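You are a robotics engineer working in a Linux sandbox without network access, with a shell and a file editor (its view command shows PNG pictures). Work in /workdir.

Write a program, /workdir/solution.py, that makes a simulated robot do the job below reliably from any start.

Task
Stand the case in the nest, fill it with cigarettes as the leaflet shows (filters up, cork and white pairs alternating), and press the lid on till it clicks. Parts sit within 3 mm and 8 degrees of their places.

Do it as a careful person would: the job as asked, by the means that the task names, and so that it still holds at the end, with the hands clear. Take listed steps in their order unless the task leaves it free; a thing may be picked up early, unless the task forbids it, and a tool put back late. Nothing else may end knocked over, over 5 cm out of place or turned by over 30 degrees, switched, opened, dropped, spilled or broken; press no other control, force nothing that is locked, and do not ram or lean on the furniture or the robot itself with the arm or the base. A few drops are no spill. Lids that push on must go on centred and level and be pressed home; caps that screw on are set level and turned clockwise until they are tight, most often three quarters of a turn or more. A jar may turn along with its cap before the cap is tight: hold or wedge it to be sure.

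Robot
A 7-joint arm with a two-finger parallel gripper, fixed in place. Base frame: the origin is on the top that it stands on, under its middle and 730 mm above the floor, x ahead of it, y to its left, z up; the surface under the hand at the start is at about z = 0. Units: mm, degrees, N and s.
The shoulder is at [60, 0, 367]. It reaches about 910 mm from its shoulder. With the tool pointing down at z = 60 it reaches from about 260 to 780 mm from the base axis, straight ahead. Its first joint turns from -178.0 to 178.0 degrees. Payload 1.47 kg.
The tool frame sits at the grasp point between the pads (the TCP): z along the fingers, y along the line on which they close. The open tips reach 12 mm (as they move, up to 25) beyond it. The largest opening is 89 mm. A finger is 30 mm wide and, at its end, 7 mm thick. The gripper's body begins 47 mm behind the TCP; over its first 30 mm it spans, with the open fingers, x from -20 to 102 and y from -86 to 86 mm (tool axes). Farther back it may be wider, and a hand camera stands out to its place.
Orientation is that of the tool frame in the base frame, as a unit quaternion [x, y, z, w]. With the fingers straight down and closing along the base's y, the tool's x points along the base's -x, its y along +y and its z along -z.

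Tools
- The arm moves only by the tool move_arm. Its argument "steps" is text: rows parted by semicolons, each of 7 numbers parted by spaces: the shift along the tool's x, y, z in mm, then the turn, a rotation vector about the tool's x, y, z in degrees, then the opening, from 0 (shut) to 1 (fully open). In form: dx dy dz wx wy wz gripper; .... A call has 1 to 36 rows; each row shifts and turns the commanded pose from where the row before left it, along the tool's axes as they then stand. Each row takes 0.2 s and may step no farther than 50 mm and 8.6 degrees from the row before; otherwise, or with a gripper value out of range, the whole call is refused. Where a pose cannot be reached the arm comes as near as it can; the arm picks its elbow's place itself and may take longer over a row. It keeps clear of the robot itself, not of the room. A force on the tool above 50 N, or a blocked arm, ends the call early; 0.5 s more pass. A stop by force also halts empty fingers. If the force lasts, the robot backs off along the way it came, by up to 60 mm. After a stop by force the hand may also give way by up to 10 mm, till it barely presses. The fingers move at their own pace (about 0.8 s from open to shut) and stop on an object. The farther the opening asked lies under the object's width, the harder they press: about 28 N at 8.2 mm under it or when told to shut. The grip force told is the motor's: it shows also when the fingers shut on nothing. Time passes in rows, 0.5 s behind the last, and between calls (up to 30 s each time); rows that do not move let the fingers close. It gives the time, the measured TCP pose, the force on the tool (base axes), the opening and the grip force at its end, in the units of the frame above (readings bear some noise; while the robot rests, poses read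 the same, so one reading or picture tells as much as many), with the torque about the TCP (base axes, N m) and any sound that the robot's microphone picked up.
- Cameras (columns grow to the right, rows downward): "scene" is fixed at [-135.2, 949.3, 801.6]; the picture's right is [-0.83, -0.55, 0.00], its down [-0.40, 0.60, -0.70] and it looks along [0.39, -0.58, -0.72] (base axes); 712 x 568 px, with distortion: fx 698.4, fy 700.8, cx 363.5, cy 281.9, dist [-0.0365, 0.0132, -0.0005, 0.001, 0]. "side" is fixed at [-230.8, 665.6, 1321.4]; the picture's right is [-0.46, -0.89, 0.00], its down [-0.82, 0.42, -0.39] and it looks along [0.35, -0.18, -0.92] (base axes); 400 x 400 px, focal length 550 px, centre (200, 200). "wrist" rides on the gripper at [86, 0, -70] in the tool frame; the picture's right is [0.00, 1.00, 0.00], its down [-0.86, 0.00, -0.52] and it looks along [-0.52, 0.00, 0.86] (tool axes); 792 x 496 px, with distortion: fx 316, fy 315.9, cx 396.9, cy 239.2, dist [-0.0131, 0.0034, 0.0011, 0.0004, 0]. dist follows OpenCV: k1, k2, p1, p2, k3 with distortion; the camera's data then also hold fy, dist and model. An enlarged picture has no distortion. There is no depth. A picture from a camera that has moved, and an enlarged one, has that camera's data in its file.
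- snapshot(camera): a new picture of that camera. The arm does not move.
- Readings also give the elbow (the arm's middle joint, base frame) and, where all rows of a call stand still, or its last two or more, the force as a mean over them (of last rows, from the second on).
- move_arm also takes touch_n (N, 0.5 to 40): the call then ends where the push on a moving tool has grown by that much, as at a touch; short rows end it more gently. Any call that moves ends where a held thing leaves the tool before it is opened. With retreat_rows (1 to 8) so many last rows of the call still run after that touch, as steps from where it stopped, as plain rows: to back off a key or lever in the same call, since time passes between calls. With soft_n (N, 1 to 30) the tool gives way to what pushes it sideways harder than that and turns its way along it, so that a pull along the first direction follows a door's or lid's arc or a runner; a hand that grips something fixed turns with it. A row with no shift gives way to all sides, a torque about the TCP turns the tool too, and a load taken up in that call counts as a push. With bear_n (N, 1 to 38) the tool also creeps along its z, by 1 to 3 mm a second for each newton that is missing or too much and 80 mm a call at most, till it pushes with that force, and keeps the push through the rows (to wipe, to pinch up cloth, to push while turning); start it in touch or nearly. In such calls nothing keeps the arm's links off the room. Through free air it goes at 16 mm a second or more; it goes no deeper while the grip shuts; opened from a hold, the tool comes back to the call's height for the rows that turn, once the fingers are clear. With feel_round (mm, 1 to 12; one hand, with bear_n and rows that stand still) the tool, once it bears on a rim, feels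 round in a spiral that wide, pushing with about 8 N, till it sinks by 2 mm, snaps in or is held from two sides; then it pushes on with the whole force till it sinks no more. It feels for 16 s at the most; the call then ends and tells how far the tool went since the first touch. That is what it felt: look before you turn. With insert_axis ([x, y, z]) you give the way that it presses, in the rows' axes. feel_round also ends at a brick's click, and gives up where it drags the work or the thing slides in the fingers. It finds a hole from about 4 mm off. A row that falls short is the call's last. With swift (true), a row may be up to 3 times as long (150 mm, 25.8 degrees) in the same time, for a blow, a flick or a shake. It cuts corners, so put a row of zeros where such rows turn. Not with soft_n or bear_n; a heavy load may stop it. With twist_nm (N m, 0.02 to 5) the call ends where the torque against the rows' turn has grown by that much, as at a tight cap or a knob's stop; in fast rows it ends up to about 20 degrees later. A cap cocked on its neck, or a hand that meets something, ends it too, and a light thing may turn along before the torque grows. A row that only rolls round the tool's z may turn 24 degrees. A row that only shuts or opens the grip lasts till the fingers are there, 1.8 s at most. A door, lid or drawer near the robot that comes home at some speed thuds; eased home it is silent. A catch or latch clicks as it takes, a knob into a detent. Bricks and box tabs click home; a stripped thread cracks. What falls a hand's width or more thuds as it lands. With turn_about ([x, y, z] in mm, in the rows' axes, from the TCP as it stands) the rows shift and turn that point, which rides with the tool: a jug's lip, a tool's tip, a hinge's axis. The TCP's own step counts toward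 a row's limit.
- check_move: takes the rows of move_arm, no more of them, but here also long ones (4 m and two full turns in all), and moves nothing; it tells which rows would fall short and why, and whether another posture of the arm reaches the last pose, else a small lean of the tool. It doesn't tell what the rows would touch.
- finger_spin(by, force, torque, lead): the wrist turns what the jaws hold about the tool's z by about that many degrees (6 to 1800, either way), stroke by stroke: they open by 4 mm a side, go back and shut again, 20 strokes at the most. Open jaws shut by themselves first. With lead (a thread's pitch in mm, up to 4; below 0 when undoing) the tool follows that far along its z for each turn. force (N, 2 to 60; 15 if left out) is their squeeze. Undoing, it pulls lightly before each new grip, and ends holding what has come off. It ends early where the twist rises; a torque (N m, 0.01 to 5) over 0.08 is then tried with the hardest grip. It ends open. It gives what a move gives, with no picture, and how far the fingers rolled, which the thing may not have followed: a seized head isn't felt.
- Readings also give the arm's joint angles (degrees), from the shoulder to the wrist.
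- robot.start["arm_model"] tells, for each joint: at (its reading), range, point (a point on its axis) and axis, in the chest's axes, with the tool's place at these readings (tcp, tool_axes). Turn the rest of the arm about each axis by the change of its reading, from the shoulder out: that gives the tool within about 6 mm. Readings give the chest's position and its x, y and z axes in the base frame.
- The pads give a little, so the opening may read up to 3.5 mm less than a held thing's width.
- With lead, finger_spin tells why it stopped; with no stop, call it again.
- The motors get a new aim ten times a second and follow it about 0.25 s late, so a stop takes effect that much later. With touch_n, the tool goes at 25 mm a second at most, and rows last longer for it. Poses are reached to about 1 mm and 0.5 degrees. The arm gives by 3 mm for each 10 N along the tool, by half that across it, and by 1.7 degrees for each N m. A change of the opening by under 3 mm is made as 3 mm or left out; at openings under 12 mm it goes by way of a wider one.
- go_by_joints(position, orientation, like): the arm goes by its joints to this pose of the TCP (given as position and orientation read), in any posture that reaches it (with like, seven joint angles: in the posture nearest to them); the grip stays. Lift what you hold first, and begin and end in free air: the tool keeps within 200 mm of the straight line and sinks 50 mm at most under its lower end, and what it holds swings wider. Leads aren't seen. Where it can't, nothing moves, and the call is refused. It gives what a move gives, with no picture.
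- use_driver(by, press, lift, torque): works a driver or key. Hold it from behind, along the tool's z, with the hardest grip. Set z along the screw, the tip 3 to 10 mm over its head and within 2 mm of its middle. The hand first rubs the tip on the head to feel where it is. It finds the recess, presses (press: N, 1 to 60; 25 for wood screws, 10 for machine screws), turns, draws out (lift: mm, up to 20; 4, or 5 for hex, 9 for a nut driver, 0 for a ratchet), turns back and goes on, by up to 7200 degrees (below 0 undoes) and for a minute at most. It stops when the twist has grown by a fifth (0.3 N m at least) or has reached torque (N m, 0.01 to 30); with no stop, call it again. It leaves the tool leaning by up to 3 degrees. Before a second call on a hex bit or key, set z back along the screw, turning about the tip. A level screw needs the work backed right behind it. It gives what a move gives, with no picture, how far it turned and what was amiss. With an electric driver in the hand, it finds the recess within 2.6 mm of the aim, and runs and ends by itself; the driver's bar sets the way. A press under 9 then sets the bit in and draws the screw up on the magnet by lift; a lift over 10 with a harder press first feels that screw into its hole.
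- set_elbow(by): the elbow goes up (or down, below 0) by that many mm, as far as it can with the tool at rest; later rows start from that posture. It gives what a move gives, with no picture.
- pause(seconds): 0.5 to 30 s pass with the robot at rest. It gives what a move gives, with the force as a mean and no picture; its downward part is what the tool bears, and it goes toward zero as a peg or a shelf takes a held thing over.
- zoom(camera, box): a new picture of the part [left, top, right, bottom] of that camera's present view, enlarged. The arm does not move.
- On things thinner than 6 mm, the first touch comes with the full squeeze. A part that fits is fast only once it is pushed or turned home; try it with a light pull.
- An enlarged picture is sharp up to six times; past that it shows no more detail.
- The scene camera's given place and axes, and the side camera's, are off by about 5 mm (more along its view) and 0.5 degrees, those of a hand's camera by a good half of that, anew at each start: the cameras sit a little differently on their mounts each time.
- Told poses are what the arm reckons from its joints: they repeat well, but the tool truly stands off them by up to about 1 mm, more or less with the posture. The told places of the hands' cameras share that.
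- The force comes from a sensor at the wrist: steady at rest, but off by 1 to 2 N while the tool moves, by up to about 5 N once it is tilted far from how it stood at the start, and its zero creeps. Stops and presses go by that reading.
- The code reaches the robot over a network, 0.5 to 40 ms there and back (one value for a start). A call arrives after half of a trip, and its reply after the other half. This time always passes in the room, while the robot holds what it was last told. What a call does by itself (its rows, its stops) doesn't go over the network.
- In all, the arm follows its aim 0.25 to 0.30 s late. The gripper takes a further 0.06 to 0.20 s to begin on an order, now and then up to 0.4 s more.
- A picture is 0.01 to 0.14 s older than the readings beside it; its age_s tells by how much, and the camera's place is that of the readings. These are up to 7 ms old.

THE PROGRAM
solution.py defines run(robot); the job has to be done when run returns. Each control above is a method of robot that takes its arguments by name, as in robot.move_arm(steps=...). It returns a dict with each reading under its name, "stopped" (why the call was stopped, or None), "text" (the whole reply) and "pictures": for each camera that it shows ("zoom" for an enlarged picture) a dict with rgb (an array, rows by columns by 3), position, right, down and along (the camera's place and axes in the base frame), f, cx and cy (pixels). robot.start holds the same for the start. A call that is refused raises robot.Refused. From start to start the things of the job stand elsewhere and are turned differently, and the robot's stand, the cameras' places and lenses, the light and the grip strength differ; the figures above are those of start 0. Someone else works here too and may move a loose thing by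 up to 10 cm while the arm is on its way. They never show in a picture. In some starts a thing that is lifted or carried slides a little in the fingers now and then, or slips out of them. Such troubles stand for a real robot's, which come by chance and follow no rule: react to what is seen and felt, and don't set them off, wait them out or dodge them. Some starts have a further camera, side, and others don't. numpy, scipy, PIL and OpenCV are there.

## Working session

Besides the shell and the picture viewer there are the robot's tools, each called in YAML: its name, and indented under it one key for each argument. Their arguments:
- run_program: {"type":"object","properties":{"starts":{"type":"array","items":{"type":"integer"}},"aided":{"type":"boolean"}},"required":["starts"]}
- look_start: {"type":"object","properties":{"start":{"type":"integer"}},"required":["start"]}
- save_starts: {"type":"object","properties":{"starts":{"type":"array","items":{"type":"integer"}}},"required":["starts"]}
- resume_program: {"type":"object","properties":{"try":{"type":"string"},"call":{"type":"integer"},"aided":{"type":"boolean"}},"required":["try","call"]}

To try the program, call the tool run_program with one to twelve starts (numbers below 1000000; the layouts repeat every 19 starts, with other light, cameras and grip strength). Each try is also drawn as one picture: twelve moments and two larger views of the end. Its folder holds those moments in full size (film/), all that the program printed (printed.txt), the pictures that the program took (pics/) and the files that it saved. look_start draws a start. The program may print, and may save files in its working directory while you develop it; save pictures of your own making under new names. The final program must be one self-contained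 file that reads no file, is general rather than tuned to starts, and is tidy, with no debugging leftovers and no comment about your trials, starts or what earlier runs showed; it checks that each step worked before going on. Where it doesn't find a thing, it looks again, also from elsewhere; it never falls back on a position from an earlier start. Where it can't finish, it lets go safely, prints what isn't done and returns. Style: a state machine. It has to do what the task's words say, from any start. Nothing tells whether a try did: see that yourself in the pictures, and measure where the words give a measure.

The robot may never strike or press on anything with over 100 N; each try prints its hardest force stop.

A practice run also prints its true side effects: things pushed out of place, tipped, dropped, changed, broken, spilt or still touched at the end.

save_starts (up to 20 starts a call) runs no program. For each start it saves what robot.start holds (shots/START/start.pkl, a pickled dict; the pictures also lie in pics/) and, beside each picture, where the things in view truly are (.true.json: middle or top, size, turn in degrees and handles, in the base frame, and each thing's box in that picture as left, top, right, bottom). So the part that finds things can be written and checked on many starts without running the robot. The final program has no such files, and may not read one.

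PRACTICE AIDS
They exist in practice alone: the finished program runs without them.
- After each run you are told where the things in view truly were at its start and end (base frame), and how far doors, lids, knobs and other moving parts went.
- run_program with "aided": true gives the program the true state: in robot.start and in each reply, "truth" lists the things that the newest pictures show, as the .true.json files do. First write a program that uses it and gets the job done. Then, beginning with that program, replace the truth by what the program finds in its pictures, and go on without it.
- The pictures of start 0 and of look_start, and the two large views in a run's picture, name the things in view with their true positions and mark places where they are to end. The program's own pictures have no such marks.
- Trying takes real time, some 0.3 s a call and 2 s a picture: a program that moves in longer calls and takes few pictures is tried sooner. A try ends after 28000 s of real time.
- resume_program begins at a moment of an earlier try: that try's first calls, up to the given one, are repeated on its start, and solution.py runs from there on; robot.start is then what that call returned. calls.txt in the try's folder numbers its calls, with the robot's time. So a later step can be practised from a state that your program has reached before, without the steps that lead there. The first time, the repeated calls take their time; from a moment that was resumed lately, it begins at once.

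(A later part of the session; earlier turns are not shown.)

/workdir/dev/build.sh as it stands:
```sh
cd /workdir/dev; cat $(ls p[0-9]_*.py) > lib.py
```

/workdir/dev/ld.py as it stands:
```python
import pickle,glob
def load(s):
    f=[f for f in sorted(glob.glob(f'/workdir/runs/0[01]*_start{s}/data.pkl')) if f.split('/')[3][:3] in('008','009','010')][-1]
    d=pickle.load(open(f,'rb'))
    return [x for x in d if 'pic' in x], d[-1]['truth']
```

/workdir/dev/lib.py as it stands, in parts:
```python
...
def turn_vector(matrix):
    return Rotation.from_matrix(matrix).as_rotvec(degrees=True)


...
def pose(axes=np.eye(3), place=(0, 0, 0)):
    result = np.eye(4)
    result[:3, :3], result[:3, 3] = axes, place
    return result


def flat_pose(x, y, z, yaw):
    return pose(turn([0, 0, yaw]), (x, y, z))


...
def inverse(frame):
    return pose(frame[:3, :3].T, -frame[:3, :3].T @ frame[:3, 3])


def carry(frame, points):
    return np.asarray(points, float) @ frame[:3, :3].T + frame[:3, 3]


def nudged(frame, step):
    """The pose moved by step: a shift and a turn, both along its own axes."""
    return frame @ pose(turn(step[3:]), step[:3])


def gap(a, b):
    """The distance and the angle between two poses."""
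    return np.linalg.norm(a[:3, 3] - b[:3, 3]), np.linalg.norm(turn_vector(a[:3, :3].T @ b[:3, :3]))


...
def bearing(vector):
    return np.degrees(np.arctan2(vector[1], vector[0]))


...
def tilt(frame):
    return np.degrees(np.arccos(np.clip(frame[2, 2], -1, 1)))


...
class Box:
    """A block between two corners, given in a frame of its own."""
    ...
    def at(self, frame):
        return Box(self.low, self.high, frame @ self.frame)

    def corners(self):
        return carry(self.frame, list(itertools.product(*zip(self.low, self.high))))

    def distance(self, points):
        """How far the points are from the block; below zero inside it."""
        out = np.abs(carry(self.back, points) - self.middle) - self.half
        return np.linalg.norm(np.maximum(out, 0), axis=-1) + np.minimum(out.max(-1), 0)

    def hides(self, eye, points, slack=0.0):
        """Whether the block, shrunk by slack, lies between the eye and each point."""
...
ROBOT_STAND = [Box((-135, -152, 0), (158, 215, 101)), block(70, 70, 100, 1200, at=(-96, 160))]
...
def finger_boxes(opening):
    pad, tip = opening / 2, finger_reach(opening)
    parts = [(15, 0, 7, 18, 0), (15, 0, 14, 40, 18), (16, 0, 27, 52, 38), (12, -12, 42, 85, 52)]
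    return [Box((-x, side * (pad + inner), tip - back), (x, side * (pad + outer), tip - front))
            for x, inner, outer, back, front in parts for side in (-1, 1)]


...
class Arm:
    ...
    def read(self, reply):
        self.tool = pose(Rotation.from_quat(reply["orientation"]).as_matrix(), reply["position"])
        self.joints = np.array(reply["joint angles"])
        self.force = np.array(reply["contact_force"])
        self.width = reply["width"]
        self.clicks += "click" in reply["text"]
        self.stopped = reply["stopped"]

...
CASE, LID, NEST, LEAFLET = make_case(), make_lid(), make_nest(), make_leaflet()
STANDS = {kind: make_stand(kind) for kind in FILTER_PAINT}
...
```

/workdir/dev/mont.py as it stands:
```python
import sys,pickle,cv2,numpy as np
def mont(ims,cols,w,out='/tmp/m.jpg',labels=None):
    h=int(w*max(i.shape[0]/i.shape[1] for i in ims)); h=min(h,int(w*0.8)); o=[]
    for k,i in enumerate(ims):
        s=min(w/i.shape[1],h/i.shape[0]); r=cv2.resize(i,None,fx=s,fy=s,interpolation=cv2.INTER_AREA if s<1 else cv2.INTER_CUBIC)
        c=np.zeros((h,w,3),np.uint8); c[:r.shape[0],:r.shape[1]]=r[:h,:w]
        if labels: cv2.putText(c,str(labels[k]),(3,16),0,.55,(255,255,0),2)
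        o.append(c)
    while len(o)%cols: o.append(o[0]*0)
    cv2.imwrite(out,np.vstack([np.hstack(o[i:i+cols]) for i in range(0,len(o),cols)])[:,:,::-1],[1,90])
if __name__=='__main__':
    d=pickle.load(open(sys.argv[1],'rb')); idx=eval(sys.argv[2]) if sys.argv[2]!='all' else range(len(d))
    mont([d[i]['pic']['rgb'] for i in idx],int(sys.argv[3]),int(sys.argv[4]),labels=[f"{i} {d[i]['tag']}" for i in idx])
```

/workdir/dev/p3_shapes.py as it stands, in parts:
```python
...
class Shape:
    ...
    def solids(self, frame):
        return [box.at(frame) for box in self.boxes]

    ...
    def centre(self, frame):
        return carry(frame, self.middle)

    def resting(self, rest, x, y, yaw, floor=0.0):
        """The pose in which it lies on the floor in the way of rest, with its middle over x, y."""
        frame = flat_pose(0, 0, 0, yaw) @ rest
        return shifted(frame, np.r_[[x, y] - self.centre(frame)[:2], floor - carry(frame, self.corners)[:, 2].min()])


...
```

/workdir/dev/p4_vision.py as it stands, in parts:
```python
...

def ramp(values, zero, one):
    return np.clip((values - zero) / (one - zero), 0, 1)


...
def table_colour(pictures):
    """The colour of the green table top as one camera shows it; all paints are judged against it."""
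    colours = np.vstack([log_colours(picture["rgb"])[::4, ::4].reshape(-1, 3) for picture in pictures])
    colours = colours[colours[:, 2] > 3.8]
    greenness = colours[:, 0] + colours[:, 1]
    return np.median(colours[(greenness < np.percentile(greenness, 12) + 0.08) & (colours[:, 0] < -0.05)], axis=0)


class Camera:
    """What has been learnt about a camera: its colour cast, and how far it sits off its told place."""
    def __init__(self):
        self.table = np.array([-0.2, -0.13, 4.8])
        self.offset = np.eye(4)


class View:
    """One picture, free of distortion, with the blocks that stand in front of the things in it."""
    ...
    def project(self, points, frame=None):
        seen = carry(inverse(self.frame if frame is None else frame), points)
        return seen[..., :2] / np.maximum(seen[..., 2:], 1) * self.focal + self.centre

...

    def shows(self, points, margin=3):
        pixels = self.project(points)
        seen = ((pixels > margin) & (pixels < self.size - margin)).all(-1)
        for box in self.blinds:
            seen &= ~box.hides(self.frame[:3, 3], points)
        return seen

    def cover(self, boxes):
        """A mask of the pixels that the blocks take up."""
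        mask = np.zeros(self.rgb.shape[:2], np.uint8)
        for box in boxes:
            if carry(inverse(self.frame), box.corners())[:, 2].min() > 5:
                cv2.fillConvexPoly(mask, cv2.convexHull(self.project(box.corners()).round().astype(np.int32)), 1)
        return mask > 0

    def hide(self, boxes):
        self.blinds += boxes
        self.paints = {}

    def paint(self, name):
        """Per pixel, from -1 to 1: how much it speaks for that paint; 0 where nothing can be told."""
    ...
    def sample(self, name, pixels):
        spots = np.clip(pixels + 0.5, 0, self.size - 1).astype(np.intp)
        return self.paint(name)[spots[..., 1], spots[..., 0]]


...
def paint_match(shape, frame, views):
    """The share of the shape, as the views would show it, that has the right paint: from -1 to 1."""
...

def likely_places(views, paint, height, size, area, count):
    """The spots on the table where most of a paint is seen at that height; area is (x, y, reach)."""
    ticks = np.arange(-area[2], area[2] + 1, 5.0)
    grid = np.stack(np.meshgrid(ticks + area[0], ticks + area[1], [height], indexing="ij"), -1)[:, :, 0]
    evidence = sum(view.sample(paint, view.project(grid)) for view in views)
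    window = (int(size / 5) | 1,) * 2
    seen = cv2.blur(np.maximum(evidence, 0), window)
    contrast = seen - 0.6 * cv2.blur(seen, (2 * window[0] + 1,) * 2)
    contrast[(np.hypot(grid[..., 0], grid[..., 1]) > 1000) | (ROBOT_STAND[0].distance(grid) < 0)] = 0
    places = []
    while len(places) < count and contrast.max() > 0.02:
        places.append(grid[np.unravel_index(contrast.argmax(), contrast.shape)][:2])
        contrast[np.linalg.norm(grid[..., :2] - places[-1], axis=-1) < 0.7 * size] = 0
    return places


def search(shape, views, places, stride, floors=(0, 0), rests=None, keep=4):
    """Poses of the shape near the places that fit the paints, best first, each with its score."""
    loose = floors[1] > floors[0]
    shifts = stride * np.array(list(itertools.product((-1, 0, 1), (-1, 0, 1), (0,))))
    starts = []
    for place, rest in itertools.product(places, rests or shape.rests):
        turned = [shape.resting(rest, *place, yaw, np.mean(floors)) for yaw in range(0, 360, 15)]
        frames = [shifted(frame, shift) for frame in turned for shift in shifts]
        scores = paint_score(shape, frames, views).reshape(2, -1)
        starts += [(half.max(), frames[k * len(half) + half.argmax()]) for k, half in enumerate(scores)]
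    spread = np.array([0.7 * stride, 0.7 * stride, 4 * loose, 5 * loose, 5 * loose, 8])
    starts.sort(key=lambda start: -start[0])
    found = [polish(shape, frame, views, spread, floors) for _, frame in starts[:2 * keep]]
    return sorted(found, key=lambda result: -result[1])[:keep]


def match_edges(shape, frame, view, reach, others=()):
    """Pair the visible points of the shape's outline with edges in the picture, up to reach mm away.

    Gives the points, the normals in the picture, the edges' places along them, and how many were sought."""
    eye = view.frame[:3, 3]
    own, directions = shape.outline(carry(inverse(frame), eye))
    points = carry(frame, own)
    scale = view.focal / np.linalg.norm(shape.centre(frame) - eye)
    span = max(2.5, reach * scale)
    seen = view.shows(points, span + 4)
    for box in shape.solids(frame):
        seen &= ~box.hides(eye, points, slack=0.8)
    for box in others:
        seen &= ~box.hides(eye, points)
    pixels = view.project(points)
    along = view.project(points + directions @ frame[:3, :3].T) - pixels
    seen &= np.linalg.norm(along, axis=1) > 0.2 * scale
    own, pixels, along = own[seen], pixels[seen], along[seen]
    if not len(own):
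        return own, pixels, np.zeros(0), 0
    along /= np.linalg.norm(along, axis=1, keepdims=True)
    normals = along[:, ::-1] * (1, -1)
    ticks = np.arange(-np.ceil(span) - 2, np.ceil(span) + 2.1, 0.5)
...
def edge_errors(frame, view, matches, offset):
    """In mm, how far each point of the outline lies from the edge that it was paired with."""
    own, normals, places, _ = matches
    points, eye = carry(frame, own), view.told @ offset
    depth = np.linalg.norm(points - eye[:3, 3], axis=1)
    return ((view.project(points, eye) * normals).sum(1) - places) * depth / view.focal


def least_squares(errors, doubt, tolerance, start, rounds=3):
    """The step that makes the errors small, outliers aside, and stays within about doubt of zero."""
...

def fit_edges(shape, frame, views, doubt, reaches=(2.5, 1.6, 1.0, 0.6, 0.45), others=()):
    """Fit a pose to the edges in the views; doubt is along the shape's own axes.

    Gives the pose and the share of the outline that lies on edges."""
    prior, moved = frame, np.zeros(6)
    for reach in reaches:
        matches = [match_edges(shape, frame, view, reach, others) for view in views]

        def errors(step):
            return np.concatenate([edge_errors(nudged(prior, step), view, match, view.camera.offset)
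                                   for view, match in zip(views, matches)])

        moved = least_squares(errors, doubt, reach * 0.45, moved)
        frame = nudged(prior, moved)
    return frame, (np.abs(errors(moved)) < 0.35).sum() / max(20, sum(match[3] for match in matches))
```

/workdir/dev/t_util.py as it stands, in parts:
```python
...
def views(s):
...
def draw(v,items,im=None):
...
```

View /workdir/start0/pics/000_scene.png

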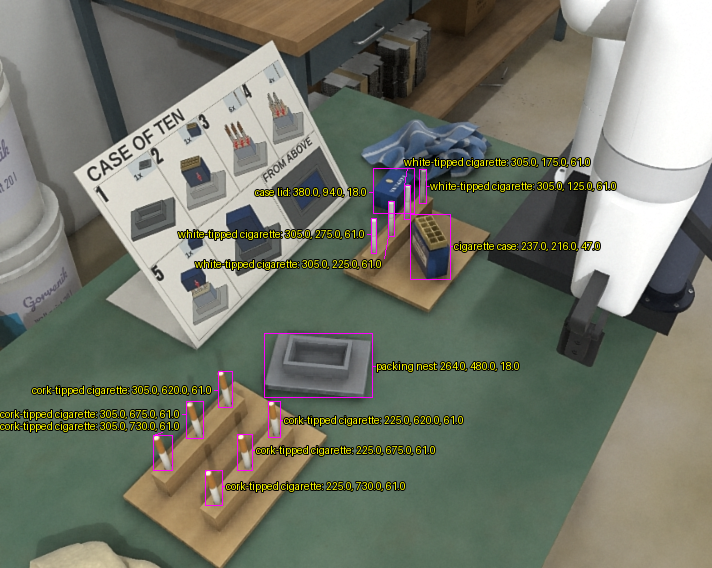

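```bash
cd /workdir/dev; sh build.sh; cat > /tmp/a.py <<'E'
import sys; sys.path.insert(0,'/workdir/dev')
from t_util import *
ims=[]
for s in (4,15):
    V,t=views(s)
    for v in V['survey']+V['scene']: ims.append(v.rgb)
mont(ims,4,480)
V,t=views(4)
for k,v in t.items(): print(k,{a:b for a,b in v.items() if a not in('name','box')})
E
python /tmp/a.py
```

```text
packing nest {'centre': [216.0, 423.0, 18.0], 'size': [140.0, 96.0, 36.0], 'yaw': 44.0, 'tilt': 0, 'foot_top_z': [0.0, 36.0]}
cigarette case {'centre': [190.0, 193.0, 47.0], 'size': [73.0, 35.0, 72.0], 'yaw': -56.0, 'tilt': 0, 'foot_top_z': [11.0, 83.0]}
('cork-tipped cigarette', (225.0, 730.0, 61.0)) {'centre': [225.0, 730.0, 61.0], 'size': [8.0, 8.0, 100.0], 'yaw': 90.0, 'tilt': 0, 'foot_top_z': [11.0, 111.0]}
('cork-tipped cigarette', (225.0, 675.0, 61.0)) {'centre': [225.0, 675.0, 61.0], 'size': [8.0, 8.0, 100.0], 'yaw': 90.0, 'tilt': 0, 'foot_top_z': [11.0, 111.0]}
('cork-tipped cigarette', (225.0, 620.0, 61.0)) {'centre': [225.0, 620.0, 61.0], 'size': [8.0, 8.0, 100.0], 'yaw': 90.0, 'tilt': 0, 'foot_top_z': [11.0, 111.0]}
('cork-tipped cigarette', (305.0, 730.0, 61.0)) {'centre': [305.0, 730.0, 61.0], 'size': [8.0, 8.0, 100.0], 'yaw': 90.0, 'tilt': 0, 'foot_top_z': [11.0, 111.0]}
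('cork-tipped cigarette', (305.0, 675.0, 61.0)) {'centre': [305.0, 675.0, 61.0], 'size': [8.0, 8.0, 100.0], 'yaw': 90.0, 'tilt': 0, 'foot_top_z': [11.0, 111.0]}
('cork-tipped cigarette', (305.0, 620.0, 61.0)) {'centre': [305.0, 620.0, 61.0], 'size': [8.0, 8.0, 100.0], 'yaw': 90.0, 'tilt': 0, 'foot_top_z': [11.0, 111.0]}
('white-tipped cigarette', (305.0, 275.0, 61.0)) {'centre': [305.0, 275.0, 61.0], 'size': [8.0, 8.0, 100.0], 'yaw': 90.0, 'tilt': 0, 'foot_top_z': [11.0, 111.0]}
('white-tipped cigarette', (305.0, 225.0, 61.0)) {'centre': [305.0, 225.0, 61.0], 'size': [8.0, 8.0, 100.0], 'yaw': 90.0, 'tilt': 0, 'foot_top_z': [11.0, 111.0]}
('white-tipped cigarette', (305.0, 175.0, 61.0)) {'centre': [305.0, 175.0, 61.0], 'size': [8.0, 8.0, 100.0], 'yaw': 90.0, 'tilt': 0, 'foot_top_z': [11.0, 111.0]}
('white-tipped cigarette', (305.0, 125.0, 61.0)) {'centre': [305.0, 125.0, 61.0], 'size': [8.0, 8.0, 100.0], 'yaw': 90.0, 'tilt': 0, 'foot_top_z': [11.0, 111.0]}
case lid {'centre': [342.0, 76.0, 24.0], 'size': [72.0, 35.0, 48.0], 'yaw': -163.0, 'tilt': 73, 'foot_top_z': [0.0, 48.0]}
white tip stand {'centre': [265.0, 200.0, 23.0], 'size': [210.0, 160.0, 46.0], 'yaw': -90.0, 'tilt': 0, 'foot_top_z': [0.0, 46.0]}
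case leaflet {'centre': [545.0, 387.0, 133.0], 'size': [420.0, 193.0, 265.0], 'yaw': -87.0, 'tilt': 0, 'foot_top_z': [0.0, 265.0]}
cork tip stand {'centre': [265.0, 675.0, 23.0], 'size': [210.0, 160.0, 46.0], 'yaw': -90.0, 'tilt': 0, 'foot_top_z': [0.0, 46.0]}
```

View /tmp/m.jpg

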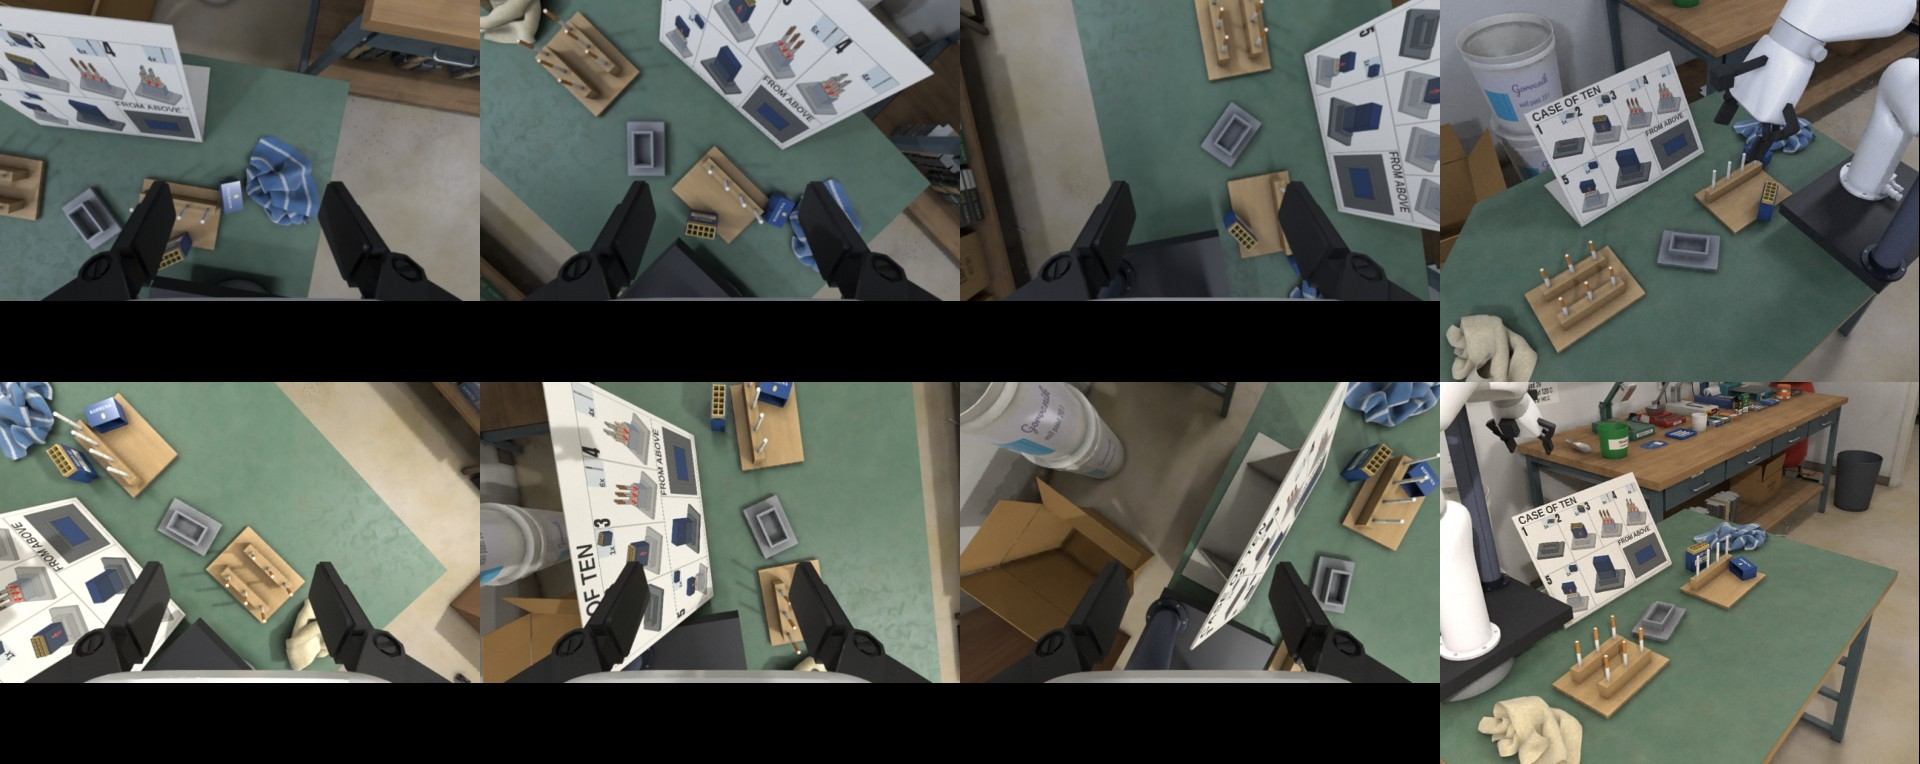

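```bash
cd /workdir/dev; python - <<'E'
import re
s=open('p4_vision.py').read()
old=s[s.index('def likely_places'):s.index('def search(')]
new='''def likely_places(views, paint, height, size, area, count, blinds=()):
    """The spots on the table where most of a paint is seen at that height; area is (x, y, reach)."""
    ticks = np.arange(-area[2], area[2] + 1, 5.0)
    grid = np.stack(np.meshgrid(ticks + area[0], ticks + area[1], [height], indexing="ij"), -1)[:, :, 0]
    evidence = witnesses = 0
    for view in views:
        shown = view.shows(grid, blinds=blinds)
        evidence, witnesses = evidence + shown * np.maximum(view.sample(paint, view.project(grid)), -0.3), witnesses + shown
    window = (int(size / 5) | 1,) * 2
    seen = cv2.blur(np.maximum(evidence, 0) / (witnesses + 1), window)
    contrast = seen - 0.5 * cv2.blur(seen, (2 * window[0] + 1,) * 2)
    contrast[(np.hypot(grid[..., 0], grid[..., 1]) > 1000) | (ROBOT_STAND[0].distance(grid) < 0)] = 0
    places = []
    while len(places) < count and contrast.max() > 0.004:
        places.append(grid[np.unravel_index(contrast.argmax(), contrast.shape)][:2])
        contrast[np.linalg.norm(grid[..., :2] - places[-1], axis=-1) < 0.7 * size] = 0
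    return places


'''
s=s.replace(old,new)
s=s.replace('''    def shows(self, points, margin=3):
        pixels = self.project(points)
        seen = ((pixels > margin) & (pixels < self.size - margin)).all(-1)
        for box in self.blinds:
''','''    def shows(self, points, margin=3, blinds=()):
        pixels = self.project(points)
        seen = ((pixels > margin) & (pixels < self.size - margin)).all(-1)
        for box in [*self.blinds, *blinds]:
''')
s=s.replace('''            if carry(inverse(self.frame), box.corners())[:, 2].min() > 5:
                cv2.fillConvexPoly(mask, cv2.convexHull(self.project(box.corners()).round().astype(np.int32)), 1)
''','''            skin = box.skin(box.half.max() / 3)
            skin = skin[carry(inverse(self.frame), skin)[:, 2] > 15]
            if len(skin):
                cv2.fillConvexPoly(mask, cv2.convexHull(self.project(skin).round().astype(np.int32)), 1)
''')
s=s.replace('''    seen = view.shows(points, span + 4)
    for box in shape.solids(frame):
        seen &= ~box.hides(eye, points, slack=0.8)
    for box in others:
        seen &= ~box.hides(eye, points)
''','''    seen = view.shows(points, span + 4, others)
    for box in shape.solids(frame):
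        seen &= ~box.hides(eye, points, slack=0.8)
''')
open('p4_vision.py','w').write(s)
E
cat > t_survey.py <<'E'
from t_util import *
import time,sys,pickle
res={}
for s in (eval(sys.argv[1]) if len(sys.argv)>1 else range(19)):
    V,t=views(s); vs=V['survey']+V['scene']; t0=time.time(); area=(250,150,800); out=f'{s:2d}'; F={}
    for v in vs: v.hide(ROBOT_STAND)
    def rep(name,sh,found,tn,sym,dy=0):
        global out
        fr,sc=found[0]; F[name]=fr; T=t[tn]; c=sh.centre(fr)
        other=[x[1] for x in found if np.linalg.norm(sh.centre(x[0])-c)>40]
        e=(bearing(fr[:3,0])+dy-T['yaw']+sym/2)%sym-sym/2
        out+=f" |{name} {np.linalg.norm((c-T['centre'])[:3 if name in('case','lid') else 2]):.0f} {e:.0f} "+(f"t{tilt(fr)-T['tilt']:.0f} " if name in('case','lid') else '')+f"m{paint_match(sh,fr,vs):.2f}"+(f" r{max(other)/sc:.2f}" if other else '')
    pl=likely_places(vs,'wood',15,150,area,5)
    opts={k:[search(STANDS[k],vs,[p],14,keep=1)[0] for p in pl] for k in STANDS}
    a,b=max(((a,b) for a in opts['cork'] for b in opts['white'] if gap(a[0],b[0])[0]>150),key=lambda p:p[0][1]+p[1][1])
    rep('cork',STANDS['cork'],[a],'cork tip stand',180); rep('white',STANDS['white'],[b],'white tip stand',360)
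    mid=(F['cork'][:2,3]+F['white'][:2,3])/2
    pl=likely_places(vs,'paper',100,250,(*mid,450),2)
    pl=[p+d for p in pl for d in 45*np.array([(1,1),(1,-1),(-1,1),(-1,-1)])]
    rep('leaf',LEAFLET,search(LEAFLET,vs,pl,28,keep=3),'case leaflet',360)
    area=(*mid,550); bl=[Box(b.low-12,b.high+12,b.frame) for b in LEAFLET.solids(F['leaf'])]
    pl=likely_places(vs,'grey',20,100,area,6,bl)
    rep('nest',NEST,search(NEST,vs,pl,10,keep=2),'packing nest',180)
    pl=likely_places(vs,'blue',35,45,area,8,bl)
    rep('case',CASE,search(CASE,vs,pl,10,(0,12),rests=CASE.rests[:2]),'cigarette case',180)
    for v in vs: v.hide(CASE.solids(F['case']))
    pl=likely_places(vs,'blue',25,45,area,8,bl)
    rep('lid',LID,search(LID,vs,pl,10,(0,12),rests=LID.rests[:2]),'case lid',180)
    print(out,f'{time.time()-t0:.0f}s',flush=True); res[s]=F
    pickle.dump(F,open(f'/tmp/survey{s}.pkl','wb'))
E
sh build.sh; export OMP_NUM_THREADS=1 OPENBLAS_NUM_THREADS=1; (python t_survey.py "range(0,10)" > /tmp/s1.txt 2>&1 & python t_survey.py "range(10,19)" > /tmp/s2.txt 2>&1; wait); cat /tmp/s1.txt /tmp/s2.txt
```

```text
 0 |cork 4 0 m0.78 |white 7 0 m0.62 |leaf 7 0 m0.68 |nest 6 0 m0.90 |case 193 -54 t100 m0.16 r0.38 |lid 150 -25 t-89 m0.30 11s
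 1 |cork 6 -0 m0.81 |white 2 -0 m0.60 |leaf 3 0 m0.65 |nest 3 -0 m0.92 |case 369 79 t122 m0.27 r0.99 |lid 4 1 t3 m0.87 10s
 2 |cork 5 -0 m0.72 |white 27 90 m0.32 |leaf 7 0 m0.66 |nest 4 1 m0.90 |case 145 -7 t114 m0.14 |lid 246 -20 t-12 m0.31 10s
 3 |cork 1 0 m0.77 |white 1 -2 m0.55 |leaf 3 0 m0.65 |nest 5 1 m0.89 |case 6 4 t3 m0.52 r0.44 |lid 5 -1 t-4 m0.70 9s
 4 |cork 3 -0 m0.82 |white 2 -1 m0.67 |leaf 7 1 m0.68 |nest 1 0 m0.96 |case 206 77 t93 m0.20 |lid 114 74 t-65 m0.19 9s
 5 |cork 4 -0 m0.79 |white 4 -0 m0.65 |leaf 3 2 m0.64 r0.83 |nest 2 0 m0.93 |case 198 56 t-2 m0.13 |lid 191 -56 t3 m0.26 9s
 6 |cork 5 0 m0.82 |white 2 -0 m0.78 |leaf 2 1 m0.69 r0.76 |nest 6 0 m0.88 |case 7 0 t9 m0.83 |lid 6 2 t-4 m0.75 9s
 7 |cork 4 0 m0.76 |white 3 1 m0.54 |leaf 3 0 m0.68 |nest 6 0 m0.91 |case 159 -82 t82 m0.05 r-0.22 |lid 154 -52 t-74 m0.26 9s
 8 |cork 5 -0 m0.81 |white 1 2 m0.71 |leaf 5 2 m0.66 r0.85 |nest 6 0 m0.95 |case 3 0 t1 m0.72 |lid 5 -0 t8 m0.60 9s
 9 |cork 2 0 m0.80 |white 2 1 m0.55 |leaf 5 1 m0.72 |nest 4 1 m0.96 |case 3 -2 t-4 m0.51 |lid 10 3 t2 m0.65 9s
10 |cork 1 0 m0.79 |white 5 0 m0.68 |leaf 4 1 m0.77 |nest 3 0 m0.97 |case 198 -83 t91 m0.10 r0.38 |lid 413 14 t8 m0.48 11s
11 |cork 7 0 m0.80 |white 6 0 m0.58 |leaf 8 0 m0.74 |nest 5 -1 m0.94 |case 6 1 t5 m0.25 r0.82 |lid 4 -2 t-1 m0.72 10s
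12 |cork 4 0 m0.78 |white 2 0 m0.75 |leaf 11 -0 m0.74 |nest 5 1 m0.92 |case 12 -13 t9 m0.46 r0.37 |lid 4 -2 t-74 m0.70 9s
13 |cork 3 0 m0.77 |white 3 -0 m0.72 |leaf 8 2 m0.68 |nest 4 -0 m0.92 |case 90 33 t99 m0.20 |lid 303 -26 t-75 m0.30 9s
14 |cork 3 1 m0.81 |white 2 1 m0.53 |leaf 5 0 m0.71 r0.76 |nest 3 0 m0.90 |case 145 -17 t91 m0.08 r0.48 |lid 338 -72 t-87 m0.31 9s
15 |cork 2 0 m0.77 |white 1 -1 m0.53 |leaf 3 -0 m0.71 |nest 3 -0 m0.91 |case 146 70 t116 m0.38 |lid 243 32 t-3 m0.20 r0.80 8s
16 |cork 1 -0 m0.65 |white 3 -0 m0.66 |leaf 15 -0 m0.61 r0.86 |nest 2 -1 m0.77 |case 189 52 t114 m0.11 |lid 394 12 t-91 m0.26 9s
17 |cork 4 -0 m0.73 |white 2 0 m0.68 |leaf 3 1 m0.59 |nest 1 0 m0.91 |case 79 -36 t102 m0.36 |lid 270 25 t-76 m0.30 9s
18 |cork 5 1 m0.77 |white 2 -1 m0.61 |leaf 3 0 m0.67 r0.98 |nest 2 0 m0.94 |case 4 -1 t0 m0.56 r0.39 |lid 7 -0 t7 m0.66 9s
```

```bash
cd /workdir/dev; cat > /tmp/a.py <<'E'
import sys; sys.path.insert(0,'/workdir/dev')
from t_util import *
import pickle
ims=[]
for s in (0,15):
    V,t=views(s); vs=V['survey']+V['scene']; F=pickle.load(open(f'/tmp/survey{s}.pkl','rb'))
    mid=(F['cork'][:2,3]+F['white'][:2,3])/2
    area=(*mid,550); bl=[Box(b.low-12,b.high+12,b.frame) for b in LEAFLET.solids(F['leaf'])]
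    pl=likely_places(vs,'blue',35,45,area,8,bl); print(np.array(pl),t['cigarette case']['centre'],t['case lid']['centre'])
    for v in vs[1::2]:
        ims.append(v.rgb); ims.append(np.dstack([((v.paint('blue')+1)*127).clip(0,255).astype(np.uint8)]*3))
mont(ims,4,480)
E
python /tmp/a.py
```

```text
[[ 375.22  110.88]
 [ 375.22   75.88]
 [-139.78  110.88]
 [ 420.22  -24.12]
 [ 365.22  140.88]
 [ 320.22 -114.12]
 [ 355.22    0.88]
 [ 380.22   40.88]] [237.0, 216.0, 47.0] [380.0, 94.0, 18.0]
[[312.74 696.15]
 [292.74 721.15]
 [162.74 656.15]
 [332.74 721.15]
 [202.74 966.15]
 [237.74 966.15]
 [302.74 751.15]
 [282.74 686.15]] [167.0, 690.0, 36.0] [306.0, 719.0, 29.0]
```

View /tmp/m.jpg

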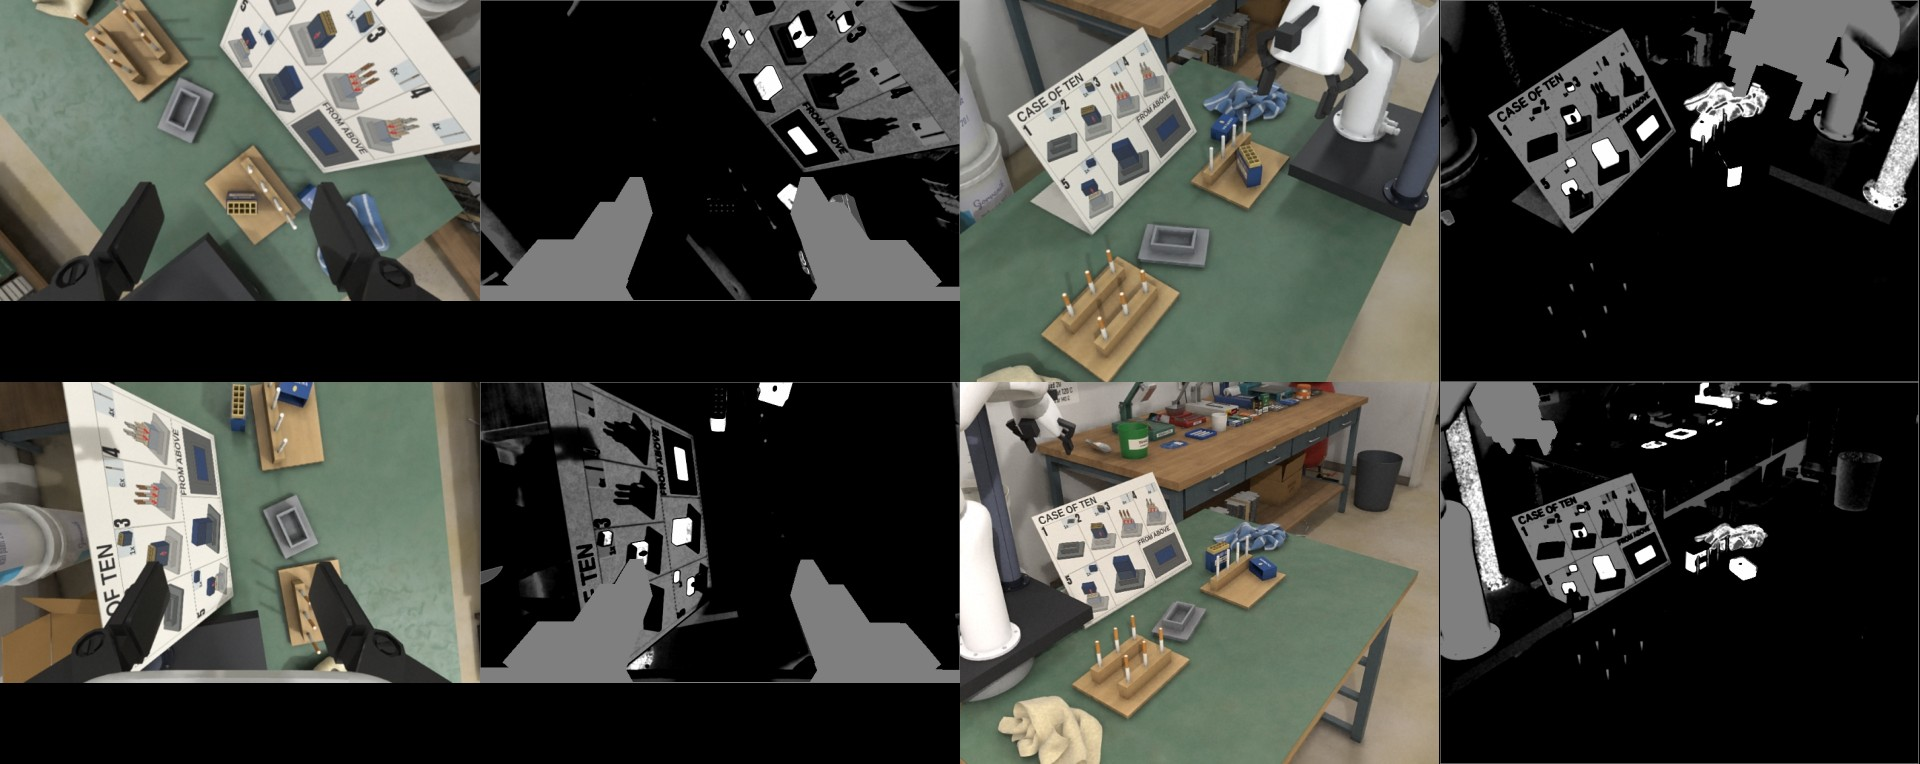

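```bash
cd /workdir/dev; python - <<'E'
s=open('p4_vision.py').read()
old=s[s.index('def fit_edges'):]
new='''def fit_edges(shape, frame, views, doubt, reaches=FITTING, others=(), camera=None):
    """Fit a pose to the edges in the views; doubt is along the shape's own axes.

    With a camera, its offset is fitted too. Gives the pose and the share of the outline that lies on edges."""
    prior, mount = frame, camera and camera.offset
    doubt = np.r_[doubt, camera.doubt if camera else []]
    moved = np.zeros(len(doubt))

    def errors(step):
        offsets = [nudged(mount, step[6:]) if view.camera is camera else view.camera.offset for view in views]
        return np.concatenate([edge_errors(nudged(prior, step[:6]), *seen) for seen in zip(views, matches, offsets)])

    for reach in reaches:
        matches = [match_edges(shape, frame, view, reach, others) for view in views]
        moved = least_squares(errors, doubt, reach * 0.45, moved)
        frame = nudged(prior, moved[:6])
        if camera:
            camera.offset = nudged(mount, moved[6:])
    return frame, (np.abs(errors(moved)) < 0.35).sum() / max(20, sum(match[3] for match in matches))
'''
s=s.replace(old,new)
s=s.replace('''        self.offset = np.eye(4)
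''','''        self.offset = np.eye(4)
        self.doubt = (4, 4, 4, 0.5, 0.5, 0.5)
''')
s=s.replace('''

def ramp(''','''
FITTING = (2.5, 1.6, 1.0, 0.6, 0.45)


def ramp(''',1)
open('p4_vision.py','w').write(s)
E
sh build.sh; cat > t_cal.py <<'E'
from t_util import *
import pickle,time
d=pickle.load(open('/workdir/runs/004_start0/data.pkl','rb'))
print([x.get('tag') for x in d])
W=Camera(); V={}
W.table=table_colour([x['pic'] for x in d if 'pic' in x and x['tag'].startswith('nest')]); print(W.table)
for x in d:
    if 'pic' not in x: continue
    tool=pose(x['R'],x['p']); v=View(x['pic'],W,[b.at(tool) for b in finger_boxes(x['w'])]); v.tool=tool; V.setdefault(x['tag'].split('_')[0].rstrip('0123456789-'),[]).append(v)
print({k:len(v) for k,v in V.items()})
E
python t_cal.py; cat e1.py e2.py | head -60; python -c "
from ld import *
d,t=load(0)
for k in('packing nest','cigarette case','case lid'): print(t[k])"
```

```text
['nest', 'nest', 'nest', 'nest', 'nest', 'nest', 'case', 'case', 'case', 'case', 'case', 'case', 'lid', 'lid', 'lid', 'lid', 'lid', 'lid', 'fing', 'fing', 'fing', 'hand', 'hand', 'hand']
[-0.19 -0.15  4.77]
{'nest': 6, 'case': 6, 'lid': 6, 'fing': 3, 'hand': 3}
def run(robot):
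    x=X(robot)
    x.go([264,480,250],hand(90))
    for tag,T,rad,yaws,h in(('nest',[264,480,25],80,(27,117,-33,-63,72,190),100),('case',[237,216,60],55,(-38,52,7,142,-80,-110),150),('lid',[380,94,18],50,(5,50,-40,-85,120,-130),150)):
        x.go([T[0],T[1],200],hand(60))
        for y in yaws:
            R=hand(y)
            x.go(np.array([T[0],T[1],h])+R[:,0]*10,R); robot.pause(seconds=.5); x.take(robot.pause(seconds=.5)); x.look(tag,T,rad); print(tag,y,np.round(x.mp-x.p,1),x.r['joint angles'])
    x.go([350,300,200],hand(60))
    for g in(1,0.4,0.09):
        x.grip(g); x.snap('fing')
    for yaw,g in((-56,1),(-56,0),(34,0.4)):
        x.go([200,400,100],hand(yaw),g); x.grip(g); x.scene('hand',[200,400,190],140)
    x.save()
def run(robot):
    x=X(robot); x.g=55/88.9
    try: job(x,robot)
    finally: x.save()
def job(x,robot):
    G=lambda w:w/88.9
    def settle(p,R):
        x.go(p,R)
        for i in range(2):
            x.take(robot.pause(seconds=.5))
            e=np.array(p)-x.mp; dR=R@x.mR.T
            x.rows([(x.p+e,dR@x.R)])
        print('   settle',np.round(np.array(p)-x.mp,1),np.round(Rot.from_matrix(R@x.mR.T).as_rotvec(degrees=True),2))
    x.go([264,480,160],hand(117)); x.look('case_in',[264,480,60],60)
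    ex,ey=rotv([0,0,27])[:,0],rotv([0,0,27])[:,1]
    cig=[(225,730),(225,675),(225,620),(305,730),(305,675),(305,620),(305,275),(305,225),(305,175),(305,125)]
    cells=[(-2,-1),(-2,1),(0,-1),(0,1),(2,-1),(2,1),(-1,-1),(-1,1),(1,-1),(1,1)]
    for k,(c,(i,j)) in enumerate(zip(cig,cells)):
        ph=20 if k<6 else 0
        R=hand(72 if k<6 else 0,ph); off=-R[:,2]*24.4
        x.go([*x.p[:2],200]); x.go(off+[*c,200],R,G(24)); settle(off+[*c,125],R)
        if k in(0,3,6,8): x.look('cig',[*c,80],45)
        x.go(off+[*c,94],step=15); x.grip(G(5)); x.say('grip')
        x.go(off+[*c,200]); x.say('lift')
        t=np.array([264,480,0])+ex*i*12.7+ey*j*6.35
        R=hand(117,ph); off=-R[:,2]*24.4
        x.go(off+t+[0,0,220],R); settle(off+t+[0,0,206],R); x.look('cig_hover',t+[0,0,130],55)
        x.go(off+t+[0,0,125],step=5,touch_n=4); x.say('insert')
        x.grip(G(18)); x.go(x.p+[0,0,40]); x.say('rel')
        if k in(1,5,9): x.look('filled',[264,480,90],45)
    x.go([264,480,170],hand(27)); x.look('filled',[264,480,90],45)
{'name': 'packing nest', 'centre': [264.0, 480.0, 18.0], 'size': [140.0, 96.0, 36.0], 'yaw': -153.0, 'tilt': 0, 'foot_top_z': [0.0, 36.0]}
{'name': 'cigarette case', 'centre': [237.0, 216.0, 47.0], 'size': [73.0, 35.0, 72.0], 'yaw': -38.0, 'tilt': 0, 'foot_top_z': [11.0, 83.0]}
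{'name': 'case lid', 'centre': [380.0, 94.0, 18.0], 'size': [72.0, 35.0, 48.0], 'yaw': -85.0, 'tilt': 90, 'foot_top_z': [0.0, 35.0]}
```

```bash
cd /workdir/dev; cat >> t_cal.py <<'E'
def show(n,f,q): print(n,np.round(SH[n].centre(f),2),round(bearing(f[:3,0]),2),round(tilt(f),2),'q %.2f'%q)
SH=dict(nest=NEST,case=CASE,lid=LID)
F=dict(nest=flat_pose(264,480,0,27),case=flat_pose(237,216,11,-38),lid=LID.resting(LID.rests[1],380,94,-85))
ims=[]
for n in('nest','case','lid'):
    W.offset=np.eye(4); t0=time.time()
    if n=='lid': F[n]=search(LID,V[n],[(380,94)],3,(0,0),[LID.rests[1]])[0][0]
    f,q=fit_edges(SH[n],F[n],V[n],(5,5,.3,.3,.3,3) if n!='lid' else (5,.3,5,.3,3,.3),(5,4,3)+FITTING,camera=W); show(n,f,q); print('  cam',W.offset[:3,3],turn_vector(W.offset[:3,:3]),round(time.time()-t0,1)); F[n]=f
    ims+=[draw(v,[(SH[n],f)]) for v in V[n][:2]]
mont(ims,2,792)
E
python t_cal.py
```

```text
['nest', 'nest', 'nest', 'nest', 'nest', 'nest', 'case', 'case', 'case', 'case', 'case', 'case', 'lid', 'lid', 'lid', 'lid', 'lid', 'lid', 'fing', 'fing', 'fing', 'hand', 'hand', 'hand']
[-0.19 -0.15  4.77]
{'nest': 6, 'case': 6, 'lid': 6, 'fing': 3, 'hand': 3}
nest [263.35 479.61  18.01] 27.01 0.2 q 0.48
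  cam [ 0.05 -0.75  1.61] [0.03 0.7  0.41] 0.2
case [236.61 215.78  47.01] -37.92 0.07 q 0.87
  cam [ 2.31 -2.49  1.2 ] [-0.58 -0.11 -0.12] 0.3
lid [379.55  93.89  17.37] -84.72 89.88 q 0.95
  cam [ 2.03 -0.84  3.06] [ 0.   -0.04 -0.15] 0.8
```

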